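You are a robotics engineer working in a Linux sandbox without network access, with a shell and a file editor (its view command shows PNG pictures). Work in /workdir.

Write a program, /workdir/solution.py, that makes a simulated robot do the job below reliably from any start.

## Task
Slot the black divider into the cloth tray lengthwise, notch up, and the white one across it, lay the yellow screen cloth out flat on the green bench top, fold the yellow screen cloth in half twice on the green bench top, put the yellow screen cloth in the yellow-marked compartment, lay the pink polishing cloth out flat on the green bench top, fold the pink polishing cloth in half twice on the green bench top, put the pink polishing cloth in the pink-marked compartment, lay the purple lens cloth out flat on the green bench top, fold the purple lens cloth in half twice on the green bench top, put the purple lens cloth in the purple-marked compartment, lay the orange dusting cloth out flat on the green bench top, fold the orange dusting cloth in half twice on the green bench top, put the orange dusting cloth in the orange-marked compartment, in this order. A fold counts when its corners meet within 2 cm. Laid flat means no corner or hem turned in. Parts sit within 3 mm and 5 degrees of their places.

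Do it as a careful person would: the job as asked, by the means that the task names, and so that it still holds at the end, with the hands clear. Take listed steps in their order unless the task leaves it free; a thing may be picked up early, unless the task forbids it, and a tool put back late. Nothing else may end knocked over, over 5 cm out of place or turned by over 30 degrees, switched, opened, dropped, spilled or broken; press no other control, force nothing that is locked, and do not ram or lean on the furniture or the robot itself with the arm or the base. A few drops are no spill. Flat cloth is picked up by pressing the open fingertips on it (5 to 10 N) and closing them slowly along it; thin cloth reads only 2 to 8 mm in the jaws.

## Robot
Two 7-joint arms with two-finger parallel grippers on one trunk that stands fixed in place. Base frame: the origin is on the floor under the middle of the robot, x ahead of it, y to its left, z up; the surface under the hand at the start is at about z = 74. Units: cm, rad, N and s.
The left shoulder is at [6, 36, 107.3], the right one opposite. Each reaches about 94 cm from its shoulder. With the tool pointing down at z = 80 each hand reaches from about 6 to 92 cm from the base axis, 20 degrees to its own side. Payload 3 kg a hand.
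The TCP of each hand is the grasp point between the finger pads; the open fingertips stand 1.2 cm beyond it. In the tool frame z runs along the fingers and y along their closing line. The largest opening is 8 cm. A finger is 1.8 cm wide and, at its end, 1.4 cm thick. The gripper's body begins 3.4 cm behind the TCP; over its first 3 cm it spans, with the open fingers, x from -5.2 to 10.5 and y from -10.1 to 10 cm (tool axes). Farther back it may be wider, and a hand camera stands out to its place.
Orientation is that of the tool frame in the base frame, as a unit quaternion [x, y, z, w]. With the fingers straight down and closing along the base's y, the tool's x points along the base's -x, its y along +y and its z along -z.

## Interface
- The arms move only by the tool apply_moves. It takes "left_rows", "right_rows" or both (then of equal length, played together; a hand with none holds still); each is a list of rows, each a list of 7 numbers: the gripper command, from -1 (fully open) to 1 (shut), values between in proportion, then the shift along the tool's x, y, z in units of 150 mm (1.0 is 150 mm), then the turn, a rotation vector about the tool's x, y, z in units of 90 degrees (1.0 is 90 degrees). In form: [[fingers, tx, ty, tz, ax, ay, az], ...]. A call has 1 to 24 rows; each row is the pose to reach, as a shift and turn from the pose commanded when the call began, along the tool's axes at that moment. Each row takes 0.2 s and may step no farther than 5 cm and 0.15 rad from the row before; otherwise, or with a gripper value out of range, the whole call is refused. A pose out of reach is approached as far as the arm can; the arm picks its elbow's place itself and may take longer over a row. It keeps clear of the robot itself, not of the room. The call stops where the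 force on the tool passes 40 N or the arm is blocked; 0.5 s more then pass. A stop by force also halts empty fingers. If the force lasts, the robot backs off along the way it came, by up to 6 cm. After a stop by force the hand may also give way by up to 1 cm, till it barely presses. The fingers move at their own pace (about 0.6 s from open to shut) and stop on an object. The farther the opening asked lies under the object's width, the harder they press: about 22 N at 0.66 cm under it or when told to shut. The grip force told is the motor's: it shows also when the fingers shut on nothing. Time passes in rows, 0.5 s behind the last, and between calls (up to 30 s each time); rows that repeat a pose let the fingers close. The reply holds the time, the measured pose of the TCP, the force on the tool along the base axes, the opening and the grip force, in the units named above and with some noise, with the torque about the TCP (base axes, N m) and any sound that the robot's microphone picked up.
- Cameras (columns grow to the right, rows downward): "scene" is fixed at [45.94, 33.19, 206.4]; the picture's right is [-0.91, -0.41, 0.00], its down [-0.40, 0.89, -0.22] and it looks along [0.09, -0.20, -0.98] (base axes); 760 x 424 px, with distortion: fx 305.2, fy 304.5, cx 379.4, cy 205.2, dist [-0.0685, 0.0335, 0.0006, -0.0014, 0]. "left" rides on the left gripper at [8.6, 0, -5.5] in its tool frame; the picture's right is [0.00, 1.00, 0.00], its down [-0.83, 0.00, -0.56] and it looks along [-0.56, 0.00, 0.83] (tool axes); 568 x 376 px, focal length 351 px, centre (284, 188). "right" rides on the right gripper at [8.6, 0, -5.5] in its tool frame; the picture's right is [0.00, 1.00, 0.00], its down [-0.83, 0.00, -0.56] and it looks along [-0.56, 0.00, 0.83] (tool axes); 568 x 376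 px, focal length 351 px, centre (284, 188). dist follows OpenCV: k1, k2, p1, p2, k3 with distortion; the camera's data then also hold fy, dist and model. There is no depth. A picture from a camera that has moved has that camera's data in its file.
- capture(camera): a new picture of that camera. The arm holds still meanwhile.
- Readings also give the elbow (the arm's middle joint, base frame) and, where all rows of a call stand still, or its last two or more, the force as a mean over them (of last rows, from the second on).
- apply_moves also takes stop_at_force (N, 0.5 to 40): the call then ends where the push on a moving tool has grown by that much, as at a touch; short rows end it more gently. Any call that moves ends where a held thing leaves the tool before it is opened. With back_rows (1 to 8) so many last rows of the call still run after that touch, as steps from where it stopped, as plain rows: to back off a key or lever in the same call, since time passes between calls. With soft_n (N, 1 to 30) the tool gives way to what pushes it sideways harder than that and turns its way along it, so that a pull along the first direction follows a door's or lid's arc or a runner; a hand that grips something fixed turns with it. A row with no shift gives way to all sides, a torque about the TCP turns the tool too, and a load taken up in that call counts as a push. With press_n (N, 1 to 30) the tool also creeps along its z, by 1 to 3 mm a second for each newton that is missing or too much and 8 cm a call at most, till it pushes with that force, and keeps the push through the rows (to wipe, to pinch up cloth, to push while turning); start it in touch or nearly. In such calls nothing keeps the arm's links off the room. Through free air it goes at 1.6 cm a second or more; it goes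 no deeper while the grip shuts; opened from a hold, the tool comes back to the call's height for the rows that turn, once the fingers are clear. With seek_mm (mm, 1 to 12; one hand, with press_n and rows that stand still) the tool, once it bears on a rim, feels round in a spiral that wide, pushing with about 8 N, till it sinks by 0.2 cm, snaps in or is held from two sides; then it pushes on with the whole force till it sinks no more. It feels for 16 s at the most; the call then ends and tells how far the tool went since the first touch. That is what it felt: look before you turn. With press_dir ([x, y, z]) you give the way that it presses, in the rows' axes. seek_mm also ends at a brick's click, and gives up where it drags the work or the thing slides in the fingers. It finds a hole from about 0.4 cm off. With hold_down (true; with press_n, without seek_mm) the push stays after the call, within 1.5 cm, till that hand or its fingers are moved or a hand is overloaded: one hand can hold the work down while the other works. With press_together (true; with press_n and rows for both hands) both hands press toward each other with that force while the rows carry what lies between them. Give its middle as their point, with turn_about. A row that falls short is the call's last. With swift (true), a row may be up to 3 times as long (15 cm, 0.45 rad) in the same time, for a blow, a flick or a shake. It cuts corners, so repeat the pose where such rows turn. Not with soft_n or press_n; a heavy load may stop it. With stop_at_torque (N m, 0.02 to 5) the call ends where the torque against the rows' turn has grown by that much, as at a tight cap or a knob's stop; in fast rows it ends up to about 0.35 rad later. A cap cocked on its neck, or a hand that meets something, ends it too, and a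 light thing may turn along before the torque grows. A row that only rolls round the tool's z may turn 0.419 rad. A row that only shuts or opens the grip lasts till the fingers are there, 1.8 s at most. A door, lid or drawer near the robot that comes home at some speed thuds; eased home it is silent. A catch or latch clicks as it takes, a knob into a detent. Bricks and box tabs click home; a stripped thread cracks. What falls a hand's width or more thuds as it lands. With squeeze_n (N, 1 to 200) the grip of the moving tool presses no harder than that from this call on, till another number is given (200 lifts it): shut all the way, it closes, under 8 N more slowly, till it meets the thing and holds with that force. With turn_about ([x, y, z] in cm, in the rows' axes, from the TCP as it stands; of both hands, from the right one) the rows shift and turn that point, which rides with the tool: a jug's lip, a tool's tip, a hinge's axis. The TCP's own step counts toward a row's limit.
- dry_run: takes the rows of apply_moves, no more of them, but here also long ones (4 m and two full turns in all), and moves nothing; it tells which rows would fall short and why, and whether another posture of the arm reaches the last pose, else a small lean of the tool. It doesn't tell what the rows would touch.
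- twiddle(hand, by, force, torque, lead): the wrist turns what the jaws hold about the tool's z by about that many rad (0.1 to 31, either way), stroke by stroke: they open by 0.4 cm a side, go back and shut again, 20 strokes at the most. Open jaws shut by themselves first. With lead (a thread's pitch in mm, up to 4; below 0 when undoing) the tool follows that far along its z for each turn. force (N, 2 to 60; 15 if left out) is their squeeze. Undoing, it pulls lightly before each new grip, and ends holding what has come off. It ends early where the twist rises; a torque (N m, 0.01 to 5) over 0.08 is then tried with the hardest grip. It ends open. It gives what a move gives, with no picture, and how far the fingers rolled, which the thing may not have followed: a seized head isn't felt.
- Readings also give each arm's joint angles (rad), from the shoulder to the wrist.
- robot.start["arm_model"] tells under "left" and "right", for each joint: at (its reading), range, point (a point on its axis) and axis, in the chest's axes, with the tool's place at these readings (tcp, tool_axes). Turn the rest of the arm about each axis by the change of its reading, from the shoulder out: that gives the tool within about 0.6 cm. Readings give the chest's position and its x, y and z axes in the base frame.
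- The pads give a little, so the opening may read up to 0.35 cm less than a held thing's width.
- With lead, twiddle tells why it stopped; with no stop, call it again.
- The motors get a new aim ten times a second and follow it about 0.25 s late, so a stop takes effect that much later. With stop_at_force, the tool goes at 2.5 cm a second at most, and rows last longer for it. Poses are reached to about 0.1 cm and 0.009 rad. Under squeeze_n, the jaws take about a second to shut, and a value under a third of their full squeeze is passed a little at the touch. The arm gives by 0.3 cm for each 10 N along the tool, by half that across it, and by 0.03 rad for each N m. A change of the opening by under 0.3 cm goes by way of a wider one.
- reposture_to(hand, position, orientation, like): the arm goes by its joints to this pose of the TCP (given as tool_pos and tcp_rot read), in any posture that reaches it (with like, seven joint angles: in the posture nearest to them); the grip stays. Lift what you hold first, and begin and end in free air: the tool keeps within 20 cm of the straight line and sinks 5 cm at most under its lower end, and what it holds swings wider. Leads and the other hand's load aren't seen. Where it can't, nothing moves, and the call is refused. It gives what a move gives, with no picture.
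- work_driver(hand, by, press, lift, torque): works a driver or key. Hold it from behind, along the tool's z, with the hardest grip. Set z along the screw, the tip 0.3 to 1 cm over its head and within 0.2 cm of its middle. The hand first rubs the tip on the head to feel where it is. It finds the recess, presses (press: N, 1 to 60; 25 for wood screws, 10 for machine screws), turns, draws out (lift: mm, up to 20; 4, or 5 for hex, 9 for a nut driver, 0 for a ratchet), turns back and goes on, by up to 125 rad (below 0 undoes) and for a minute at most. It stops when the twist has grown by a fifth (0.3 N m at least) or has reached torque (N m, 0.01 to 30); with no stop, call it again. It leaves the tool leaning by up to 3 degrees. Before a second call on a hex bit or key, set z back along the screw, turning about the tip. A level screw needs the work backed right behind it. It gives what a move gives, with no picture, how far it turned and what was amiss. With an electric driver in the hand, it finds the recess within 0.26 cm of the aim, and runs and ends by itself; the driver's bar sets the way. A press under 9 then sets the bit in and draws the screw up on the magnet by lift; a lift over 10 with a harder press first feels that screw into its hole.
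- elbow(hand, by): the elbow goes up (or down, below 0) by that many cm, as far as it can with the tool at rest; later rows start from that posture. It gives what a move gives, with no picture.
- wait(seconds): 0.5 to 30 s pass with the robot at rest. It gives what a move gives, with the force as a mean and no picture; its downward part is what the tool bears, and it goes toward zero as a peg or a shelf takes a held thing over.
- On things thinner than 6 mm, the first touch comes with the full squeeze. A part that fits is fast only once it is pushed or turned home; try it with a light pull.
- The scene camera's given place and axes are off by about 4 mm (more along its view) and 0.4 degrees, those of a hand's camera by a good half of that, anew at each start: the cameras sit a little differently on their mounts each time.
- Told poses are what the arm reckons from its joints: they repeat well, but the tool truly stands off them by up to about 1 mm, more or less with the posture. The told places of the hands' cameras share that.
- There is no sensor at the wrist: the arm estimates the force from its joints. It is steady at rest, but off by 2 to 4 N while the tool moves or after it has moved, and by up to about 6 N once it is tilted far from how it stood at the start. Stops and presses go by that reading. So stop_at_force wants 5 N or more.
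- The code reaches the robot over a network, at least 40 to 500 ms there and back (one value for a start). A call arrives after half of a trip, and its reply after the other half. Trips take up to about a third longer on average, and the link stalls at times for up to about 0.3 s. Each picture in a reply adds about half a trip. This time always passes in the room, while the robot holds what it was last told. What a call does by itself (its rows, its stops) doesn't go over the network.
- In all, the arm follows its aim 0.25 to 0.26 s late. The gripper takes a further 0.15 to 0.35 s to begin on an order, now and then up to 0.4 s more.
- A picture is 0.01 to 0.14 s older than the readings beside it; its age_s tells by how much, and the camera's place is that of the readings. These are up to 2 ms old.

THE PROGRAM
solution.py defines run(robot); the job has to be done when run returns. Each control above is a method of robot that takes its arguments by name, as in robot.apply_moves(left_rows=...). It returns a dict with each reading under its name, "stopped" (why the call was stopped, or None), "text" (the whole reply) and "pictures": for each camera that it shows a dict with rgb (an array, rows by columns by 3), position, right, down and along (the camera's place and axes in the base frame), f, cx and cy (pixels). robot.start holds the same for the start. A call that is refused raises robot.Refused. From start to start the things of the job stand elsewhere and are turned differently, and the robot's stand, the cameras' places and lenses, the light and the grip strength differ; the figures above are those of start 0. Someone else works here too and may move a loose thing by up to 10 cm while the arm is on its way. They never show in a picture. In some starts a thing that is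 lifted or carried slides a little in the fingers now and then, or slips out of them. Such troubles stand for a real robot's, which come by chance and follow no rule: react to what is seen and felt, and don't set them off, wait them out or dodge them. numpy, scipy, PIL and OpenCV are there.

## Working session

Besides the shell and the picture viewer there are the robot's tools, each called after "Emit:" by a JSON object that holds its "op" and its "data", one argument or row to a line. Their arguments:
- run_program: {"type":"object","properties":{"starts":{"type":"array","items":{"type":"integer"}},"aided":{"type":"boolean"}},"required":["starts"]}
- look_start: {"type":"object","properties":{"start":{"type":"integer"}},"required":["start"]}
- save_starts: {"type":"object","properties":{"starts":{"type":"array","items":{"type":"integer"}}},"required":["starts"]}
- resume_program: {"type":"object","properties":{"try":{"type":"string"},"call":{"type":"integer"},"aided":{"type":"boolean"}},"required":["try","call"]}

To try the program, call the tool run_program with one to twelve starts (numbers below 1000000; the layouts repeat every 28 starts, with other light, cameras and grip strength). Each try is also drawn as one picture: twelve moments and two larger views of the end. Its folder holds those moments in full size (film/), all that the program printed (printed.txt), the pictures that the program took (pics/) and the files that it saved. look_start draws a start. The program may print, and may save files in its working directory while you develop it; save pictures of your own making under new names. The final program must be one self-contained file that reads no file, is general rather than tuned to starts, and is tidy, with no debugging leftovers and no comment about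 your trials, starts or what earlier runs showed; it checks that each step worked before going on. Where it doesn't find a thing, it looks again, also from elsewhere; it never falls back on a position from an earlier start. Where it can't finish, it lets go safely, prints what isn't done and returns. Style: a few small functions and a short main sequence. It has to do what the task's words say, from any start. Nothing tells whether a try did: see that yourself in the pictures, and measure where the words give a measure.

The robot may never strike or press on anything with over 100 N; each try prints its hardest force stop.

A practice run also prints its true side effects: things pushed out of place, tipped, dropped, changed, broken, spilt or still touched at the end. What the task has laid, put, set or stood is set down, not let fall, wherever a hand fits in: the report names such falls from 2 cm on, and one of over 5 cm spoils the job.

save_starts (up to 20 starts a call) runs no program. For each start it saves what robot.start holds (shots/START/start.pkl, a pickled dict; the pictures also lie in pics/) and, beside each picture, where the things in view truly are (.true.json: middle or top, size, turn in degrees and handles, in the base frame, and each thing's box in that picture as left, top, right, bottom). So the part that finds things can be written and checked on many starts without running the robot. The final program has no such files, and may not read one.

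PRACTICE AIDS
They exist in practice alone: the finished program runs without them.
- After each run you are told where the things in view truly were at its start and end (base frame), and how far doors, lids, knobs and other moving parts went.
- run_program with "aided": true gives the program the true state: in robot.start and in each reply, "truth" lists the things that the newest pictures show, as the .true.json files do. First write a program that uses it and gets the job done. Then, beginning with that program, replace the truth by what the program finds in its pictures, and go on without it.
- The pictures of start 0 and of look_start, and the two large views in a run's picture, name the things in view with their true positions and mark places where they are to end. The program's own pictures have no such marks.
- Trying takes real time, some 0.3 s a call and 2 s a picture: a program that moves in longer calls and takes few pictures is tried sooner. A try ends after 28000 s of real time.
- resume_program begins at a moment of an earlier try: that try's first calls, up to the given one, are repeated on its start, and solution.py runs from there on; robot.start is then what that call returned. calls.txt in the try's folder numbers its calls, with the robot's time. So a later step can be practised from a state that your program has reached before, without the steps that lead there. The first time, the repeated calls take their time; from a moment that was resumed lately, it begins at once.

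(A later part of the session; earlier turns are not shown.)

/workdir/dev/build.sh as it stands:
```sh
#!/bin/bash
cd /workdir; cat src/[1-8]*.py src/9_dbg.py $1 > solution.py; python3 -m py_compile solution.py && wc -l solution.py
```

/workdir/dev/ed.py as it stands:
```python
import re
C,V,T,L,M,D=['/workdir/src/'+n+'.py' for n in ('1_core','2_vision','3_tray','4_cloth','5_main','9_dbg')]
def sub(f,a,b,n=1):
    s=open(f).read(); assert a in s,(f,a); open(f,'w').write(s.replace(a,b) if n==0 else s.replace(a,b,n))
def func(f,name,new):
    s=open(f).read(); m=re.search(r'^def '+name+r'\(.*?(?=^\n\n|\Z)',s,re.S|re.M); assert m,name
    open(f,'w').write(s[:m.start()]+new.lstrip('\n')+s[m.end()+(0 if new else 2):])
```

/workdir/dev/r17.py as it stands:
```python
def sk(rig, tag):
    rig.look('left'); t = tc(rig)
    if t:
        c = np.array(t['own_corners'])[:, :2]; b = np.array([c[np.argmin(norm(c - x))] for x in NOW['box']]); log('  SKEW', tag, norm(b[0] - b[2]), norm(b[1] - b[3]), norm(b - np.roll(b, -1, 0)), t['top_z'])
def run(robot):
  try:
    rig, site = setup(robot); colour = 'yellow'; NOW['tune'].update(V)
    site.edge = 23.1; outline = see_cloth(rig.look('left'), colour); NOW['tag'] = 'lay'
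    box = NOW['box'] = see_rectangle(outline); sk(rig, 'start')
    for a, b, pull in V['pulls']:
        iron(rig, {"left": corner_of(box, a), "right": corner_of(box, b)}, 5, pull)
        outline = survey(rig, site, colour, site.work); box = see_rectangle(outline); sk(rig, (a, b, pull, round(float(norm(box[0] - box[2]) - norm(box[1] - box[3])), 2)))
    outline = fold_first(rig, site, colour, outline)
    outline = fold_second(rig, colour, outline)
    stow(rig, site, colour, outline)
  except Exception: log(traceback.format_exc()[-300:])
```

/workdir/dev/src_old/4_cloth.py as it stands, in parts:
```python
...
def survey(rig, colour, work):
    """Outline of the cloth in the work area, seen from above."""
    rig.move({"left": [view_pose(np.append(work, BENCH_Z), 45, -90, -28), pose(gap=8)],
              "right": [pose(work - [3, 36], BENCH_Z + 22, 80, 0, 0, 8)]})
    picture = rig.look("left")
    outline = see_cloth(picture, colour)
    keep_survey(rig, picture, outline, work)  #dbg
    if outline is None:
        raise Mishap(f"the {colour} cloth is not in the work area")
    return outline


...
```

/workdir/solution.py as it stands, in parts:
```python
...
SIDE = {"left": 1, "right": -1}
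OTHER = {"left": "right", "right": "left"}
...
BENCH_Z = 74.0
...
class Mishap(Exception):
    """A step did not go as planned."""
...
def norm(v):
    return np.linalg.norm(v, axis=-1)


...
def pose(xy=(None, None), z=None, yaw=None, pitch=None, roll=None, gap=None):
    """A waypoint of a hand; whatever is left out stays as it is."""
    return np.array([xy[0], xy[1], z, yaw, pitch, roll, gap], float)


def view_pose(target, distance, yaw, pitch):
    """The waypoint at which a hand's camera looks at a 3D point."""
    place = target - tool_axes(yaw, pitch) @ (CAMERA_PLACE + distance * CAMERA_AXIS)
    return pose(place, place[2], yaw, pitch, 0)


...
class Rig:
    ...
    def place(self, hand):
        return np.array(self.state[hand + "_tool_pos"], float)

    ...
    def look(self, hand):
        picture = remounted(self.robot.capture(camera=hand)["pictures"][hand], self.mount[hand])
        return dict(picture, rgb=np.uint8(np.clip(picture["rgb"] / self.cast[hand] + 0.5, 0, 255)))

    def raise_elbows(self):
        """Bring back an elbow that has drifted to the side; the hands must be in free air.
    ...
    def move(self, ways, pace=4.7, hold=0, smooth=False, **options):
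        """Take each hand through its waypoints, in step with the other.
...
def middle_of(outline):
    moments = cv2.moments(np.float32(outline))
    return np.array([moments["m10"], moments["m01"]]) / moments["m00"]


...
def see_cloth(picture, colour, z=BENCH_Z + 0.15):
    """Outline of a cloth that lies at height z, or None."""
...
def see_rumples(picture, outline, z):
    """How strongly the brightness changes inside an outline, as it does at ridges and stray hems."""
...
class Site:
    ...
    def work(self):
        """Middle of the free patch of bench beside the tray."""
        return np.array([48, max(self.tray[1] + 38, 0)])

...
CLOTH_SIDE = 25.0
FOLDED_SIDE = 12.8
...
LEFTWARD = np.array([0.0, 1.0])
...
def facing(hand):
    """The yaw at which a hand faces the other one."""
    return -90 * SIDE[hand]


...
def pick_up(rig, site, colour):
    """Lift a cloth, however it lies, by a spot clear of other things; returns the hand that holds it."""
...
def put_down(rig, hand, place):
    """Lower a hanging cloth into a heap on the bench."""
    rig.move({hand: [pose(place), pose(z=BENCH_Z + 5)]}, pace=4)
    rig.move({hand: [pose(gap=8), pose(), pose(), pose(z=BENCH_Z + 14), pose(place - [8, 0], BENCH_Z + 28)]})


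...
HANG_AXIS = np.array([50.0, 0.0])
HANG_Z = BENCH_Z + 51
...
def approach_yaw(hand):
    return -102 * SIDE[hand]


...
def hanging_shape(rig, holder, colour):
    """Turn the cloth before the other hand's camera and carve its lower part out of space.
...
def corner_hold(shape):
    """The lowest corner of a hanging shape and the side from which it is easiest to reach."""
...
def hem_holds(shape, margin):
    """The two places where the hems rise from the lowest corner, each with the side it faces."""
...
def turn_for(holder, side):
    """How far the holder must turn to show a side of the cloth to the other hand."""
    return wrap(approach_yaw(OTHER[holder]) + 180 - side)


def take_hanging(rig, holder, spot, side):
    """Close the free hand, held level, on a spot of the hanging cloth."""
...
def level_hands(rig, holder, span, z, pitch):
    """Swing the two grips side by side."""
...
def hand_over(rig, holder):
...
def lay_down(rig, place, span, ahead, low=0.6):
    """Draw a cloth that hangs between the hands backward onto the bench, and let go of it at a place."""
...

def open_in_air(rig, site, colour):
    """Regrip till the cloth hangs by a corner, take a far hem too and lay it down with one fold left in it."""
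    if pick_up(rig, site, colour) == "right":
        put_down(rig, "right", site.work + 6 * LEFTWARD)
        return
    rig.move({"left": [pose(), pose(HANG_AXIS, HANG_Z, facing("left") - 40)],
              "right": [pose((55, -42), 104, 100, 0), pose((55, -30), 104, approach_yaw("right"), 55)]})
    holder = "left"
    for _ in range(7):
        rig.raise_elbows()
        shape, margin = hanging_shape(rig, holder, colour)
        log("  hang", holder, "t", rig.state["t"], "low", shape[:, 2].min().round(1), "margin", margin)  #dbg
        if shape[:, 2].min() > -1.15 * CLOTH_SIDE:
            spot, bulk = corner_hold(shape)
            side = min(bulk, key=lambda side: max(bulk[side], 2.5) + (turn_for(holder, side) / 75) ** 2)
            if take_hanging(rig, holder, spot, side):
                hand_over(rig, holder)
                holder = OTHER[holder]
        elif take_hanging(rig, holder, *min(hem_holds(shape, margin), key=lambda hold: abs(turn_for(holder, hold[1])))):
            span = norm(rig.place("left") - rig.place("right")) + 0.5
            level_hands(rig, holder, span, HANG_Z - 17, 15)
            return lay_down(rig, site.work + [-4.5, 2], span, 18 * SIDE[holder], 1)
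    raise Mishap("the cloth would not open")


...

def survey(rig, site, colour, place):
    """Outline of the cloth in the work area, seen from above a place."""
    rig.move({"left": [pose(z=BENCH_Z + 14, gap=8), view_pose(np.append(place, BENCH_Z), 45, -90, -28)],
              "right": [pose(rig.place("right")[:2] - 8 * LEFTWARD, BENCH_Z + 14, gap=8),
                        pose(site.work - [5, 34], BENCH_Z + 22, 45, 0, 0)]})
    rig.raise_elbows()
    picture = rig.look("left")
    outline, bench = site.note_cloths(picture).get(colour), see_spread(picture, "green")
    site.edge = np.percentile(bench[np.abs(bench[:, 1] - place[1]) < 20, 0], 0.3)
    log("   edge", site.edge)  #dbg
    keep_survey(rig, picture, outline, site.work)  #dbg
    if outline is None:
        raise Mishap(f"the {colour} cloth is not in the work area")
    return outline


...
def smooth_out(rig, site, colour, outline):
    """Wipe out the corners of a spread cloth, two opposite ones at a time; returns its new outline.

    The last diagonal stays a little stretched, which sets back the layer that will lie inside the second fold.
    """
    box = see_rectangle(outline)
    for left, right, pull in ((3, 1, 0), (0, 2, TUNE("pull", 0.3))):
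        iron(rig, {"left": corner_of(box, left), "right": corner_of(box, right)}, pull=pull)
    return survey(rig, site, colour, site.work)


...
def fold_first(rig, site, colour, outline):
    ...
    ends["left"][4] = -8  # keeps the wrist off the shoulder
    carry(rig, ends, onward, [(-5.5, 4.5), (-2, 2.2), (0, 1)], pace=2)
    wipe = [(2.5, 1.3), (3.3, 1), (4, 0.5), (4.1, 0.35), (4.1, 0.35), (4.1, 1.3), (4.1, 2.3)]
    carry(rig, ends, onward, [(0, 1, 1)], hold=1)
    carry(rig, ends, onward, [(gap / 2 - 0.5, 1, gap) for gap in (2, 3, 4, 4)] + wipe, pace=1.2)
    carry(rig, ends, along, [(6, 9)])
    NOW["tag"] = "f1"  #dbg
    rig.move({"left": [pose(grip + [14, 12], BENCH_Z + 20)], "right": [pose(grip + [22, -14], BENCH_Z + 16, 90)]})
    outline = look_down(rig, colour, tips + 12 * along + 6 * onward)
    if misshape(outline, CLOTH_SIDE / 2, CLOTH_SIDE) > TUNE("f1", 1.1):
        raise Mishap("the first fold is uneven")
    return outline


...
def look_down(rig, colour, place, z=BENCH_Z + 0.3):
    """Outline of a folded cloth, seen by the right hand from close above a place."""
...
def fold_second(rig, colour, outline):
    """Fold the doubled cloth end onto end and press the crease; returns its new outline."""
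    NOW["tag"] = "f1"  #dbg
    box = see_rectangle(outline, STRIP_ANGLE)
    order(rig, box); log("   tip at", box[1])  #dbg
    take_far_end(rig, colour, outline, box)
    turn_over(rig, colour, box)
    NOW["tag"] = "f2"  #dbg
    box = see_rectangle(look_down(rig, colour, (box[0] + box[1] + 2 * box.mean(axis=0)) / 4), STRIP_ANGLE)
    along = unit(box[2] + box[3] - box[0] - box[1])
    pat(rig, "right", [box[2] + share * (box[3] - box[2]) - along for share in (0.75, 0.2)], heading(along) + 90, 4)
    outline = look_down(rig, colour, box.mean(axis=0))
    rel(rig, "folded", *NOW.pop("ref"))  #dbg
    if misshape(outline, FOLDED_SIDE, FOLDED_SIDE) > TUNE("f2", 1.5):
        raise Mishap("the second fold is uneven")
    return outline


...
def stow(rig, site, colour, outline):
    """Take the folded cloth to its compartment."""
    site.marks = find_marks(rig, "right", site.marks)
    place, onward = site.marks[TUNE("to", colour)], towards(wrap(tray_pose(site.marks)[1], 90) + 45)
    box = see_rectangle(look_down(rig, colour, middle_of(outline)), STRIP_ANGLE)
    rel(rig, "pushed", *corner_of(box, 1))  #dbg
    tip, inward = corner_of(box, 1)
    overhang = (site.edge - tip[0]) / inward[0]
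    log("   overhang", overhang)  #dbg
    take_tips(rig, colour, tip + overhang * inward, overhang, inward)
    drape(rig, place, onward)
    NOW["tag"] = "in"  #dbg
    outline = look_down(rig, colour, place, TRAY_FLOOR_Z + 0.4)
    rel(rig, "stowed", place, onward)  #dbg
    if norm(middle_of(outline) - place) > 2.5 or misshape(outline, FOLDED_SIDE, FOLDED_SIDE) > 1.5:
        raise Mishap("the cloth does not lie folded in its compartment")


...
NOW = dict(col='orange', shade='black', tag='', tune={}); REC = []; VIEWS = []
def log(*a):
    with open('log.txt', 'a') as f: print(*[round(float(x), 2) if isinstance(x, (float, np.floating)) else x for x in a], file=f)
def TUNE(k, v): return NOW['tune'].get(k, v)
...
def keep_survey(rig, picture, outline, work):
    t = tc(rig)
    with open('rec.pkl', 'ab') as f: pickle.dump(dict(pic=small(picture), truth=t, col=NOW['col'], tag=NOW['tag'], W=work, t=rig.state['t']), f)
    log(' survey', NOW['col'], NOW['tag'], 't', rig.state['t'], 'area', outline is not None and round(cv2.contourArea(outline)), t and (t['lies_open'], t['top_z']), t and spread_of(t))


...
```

```bash
cd /workdir; python3 - <<'P'
exec(open('/workdir/dev/ed.py').read())
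func(L,'look_down','''def look_down(rig, colour, place, z=BENCH_Z + 0.3, smooth=False):
    """Outline of a folded cloth, seen by the right hand from close above a place."""
    rig.move({"right": [view_pose(np.append(place, z), 36, 0, -30), pose(gap=8)], "left": [rig.rest["left"]]})
    rig.raise_elbows()
    picture = rig.look("right")
    outline = see_cloth(picture, colour, z)
    keep_survey(rig, picture, outline, place)  #dbg
    if outline is None:
        raise Mishap(f"the {colour} cloth is not where it was put")
    log("   rumples", see_rumples(picture, outline, z))  #dbg
    if smooth and see_rumples(picture, outline, z) > 0.27:
        raise Mishap(f"the {colour} cloth lies rumpled")
    return outline
''')
sub(L,'outline = look_down(rig, colour, box.mean(axis=0))','outline = look_down(rig, colour, box.mean(axis=0), smooth=True)')
sub(L,'TRAY_FLOOR_Z + 0.4)\n','TRAY_FLOOR_Z + 0.4, smooth=True)\n')
sub(L,'TUNE("f2", 1.5)','TUNE("f2", 0.9)')
sub(L,'FOLDED_SIDE, FOLDED_SIDE) > 1.5:','FOLDED_SIDE, FOLDED_SIDE) > 1.35:')
func(L,'open_in_air','''def hang_up(rig, holder):
    """Bring one hand to where cloths are turned, and the other to where it can watch them."""
    viewer = OTHER[holder]
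    rig.move({holder: [pose(), pose(HANG_AXIS, HANG_Z, facing(holder) - 40)],
              viewer: [pose((55, 42 * SIDE[viewer]), 104, approach_yaw(viewer), 0), pose((55, 30 * SIDE[viewer]), pitch=55)]})


def change_hands(rig, holder, shape):
    """Try to pass a hanging cloth on by its lowest corner; returns the hand that then holds it."""
    spot, bulk = corner_hold(shape)
    side = min(bulk, key=lambda side: max(bulk[side], 2.5) + (turn_for(holder, side) / 75) ** 2)
    if not take_hanging(rig, holder, spot, side):
        return holder
    hand_over(rig, holder)
    return OTHER[holder]


def unhook(rig, site, colour):
    """Take off a cloth that has caught on an open finger of the right hand."""
    hang_up(rig, "right")
    for _ in range(3):
        if change_hands(rig, "right", hanging_shape(rig, "right", colour)[0]) == "left":
            rig.move({"right": [rig.rest["right"]]}, pace=2)
            return put_down(rig, "left", site.work + 6 * LEFTWARD)


def open_in_air(rig, site, colour):
    """Regrip till the cloth hangs by a corner, take a far hem too and lay it down with one fold left in it."""
    holder = "left"
    hang_up(rig, holder)
    for _ in range(7):
        rig.raise_elbows()
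        shape, margin = hanging_shape(rig, holder, colour)
        log("  hang", holder, "t", rig.state["t"], "low", shape[:, 2].min().round(1), "margin", margin)  #dbg
        if shape[:, 2].min() > -1.15 * CLOTH_SIDE:
            holder = change_hands(rig, holder, shape)
        elif take_hanging(rig, holder, *min(hem_holds(shape, margin), key=lambda hold: abs(turn_for(holder, hold[1])))):
            span = norm(rig.place("left") - rig.place("right")) + 0.5
            level_hands(rig, holder, span, HANG_Z - 17, 15)
            return lay_down(rig, site.work + [-4.5, 2], span, 18 * SIDE[holder], 1)
    raise Mishap("the cloth would not open")
''')
sub(L,'''        else:
            open_in_air(rig, site, colour)
        outline = survey(rig, site, colour, site.work)
''','''        elif pick_up(rig, site, colour) == "left":
            open_in_air(rig, site, colour)
        else:
            put_down(rig, "right", site.work + 6 * LEFTWARD)
        outline = survey(rig, site, colour)
''')
sub(L,'return survey(rig, site, colour, site.work)','return survey(rig, site, colour)')
sub(L,'def survey(rig, site, colour, place):','def survey(rig, site, colour):')
sub(L,'in the work area, seen from above a place."""','in the work area, seen from above."""')
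sub(L,'view_pose(np.append(place, BENCH_Z), 45, -90, -28)','view_pose(np.append(site.work, BENCH_Z), 45, -90, -28)')
sub(L,'bench[:, 1] - place[1]','bench[:, 1] - site.work[1]')
sub(L,'''    if outline is None:
        raise Mishap(f"the {colour} cloth is not in the work area")
''','''    if outline is None or middle_of(outline)[1] < site.work[1] - 20:
        unhook(rig, site, colour)
        raise Mishap(f"the {colour} cloth did not stay in the work area")
''')
P
sed -i 's/survey(rig, site, colour, site.work)/survey(rig, site, colour)/' dev/r17.py
cat > dev/m6.py <<'P'
NOW['tune'].update(first=2, steps=6)
LIMIT = 1080
_lay = lay_flat
def lay_flat(rig, site, colour):
    if rig.state['t'] > LIMIT - 300: raise Exception('time')
    return _lay(rig, site, colour)
_sv = survey
def survey(rig, *a):
    if rig.state['t'] > LIMIT - 160: raise Exception('time')
    return _sv(rig, *a)
P
bash dev/build.sh dev/m6.py; python3 -m pyflakes solution.py 2>&1 | head; cat dev/flow.sh
```

```text
1473 solution.py
python3.13: No module named pyflakes
#!/bin/bash
cd /workdir; for d in runs/$1*; do echo -n "== ${d#*start}: "; grep -E "^  hang |MISHAP|DONE|survey|hem flaw|shape|Error|SOUND.*thud" $d/log.txt | sed -E 's/ +/ /g; s/ hang (.)[a-z]* t [0-9.]+ low -([0-9]+).*/\1\2/; s/ hem flaw ([0-9.inf]+).*/h\1/; s/ survey [a-z]+ ([a-z0-9]+) t ([0-9]+)[.0-9]* area ([0-9False]+).* ([0-9.]+) ?\]$/ \1@\2 a\3 d\4/; s/ survey [a-z]+ ([a-z0-9]+) t ([0-9]+)[.0-9]* area ([0-9False]+).*/ \1@\2 a\3/; s/ shape .* blunt ([-0-9.]+) ragged ([0-9.]+)/b\1r\2/; s/\(.([a-z]+).,\)//' | cut -c1-70 | tr '\n' ' '; echo; done
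```

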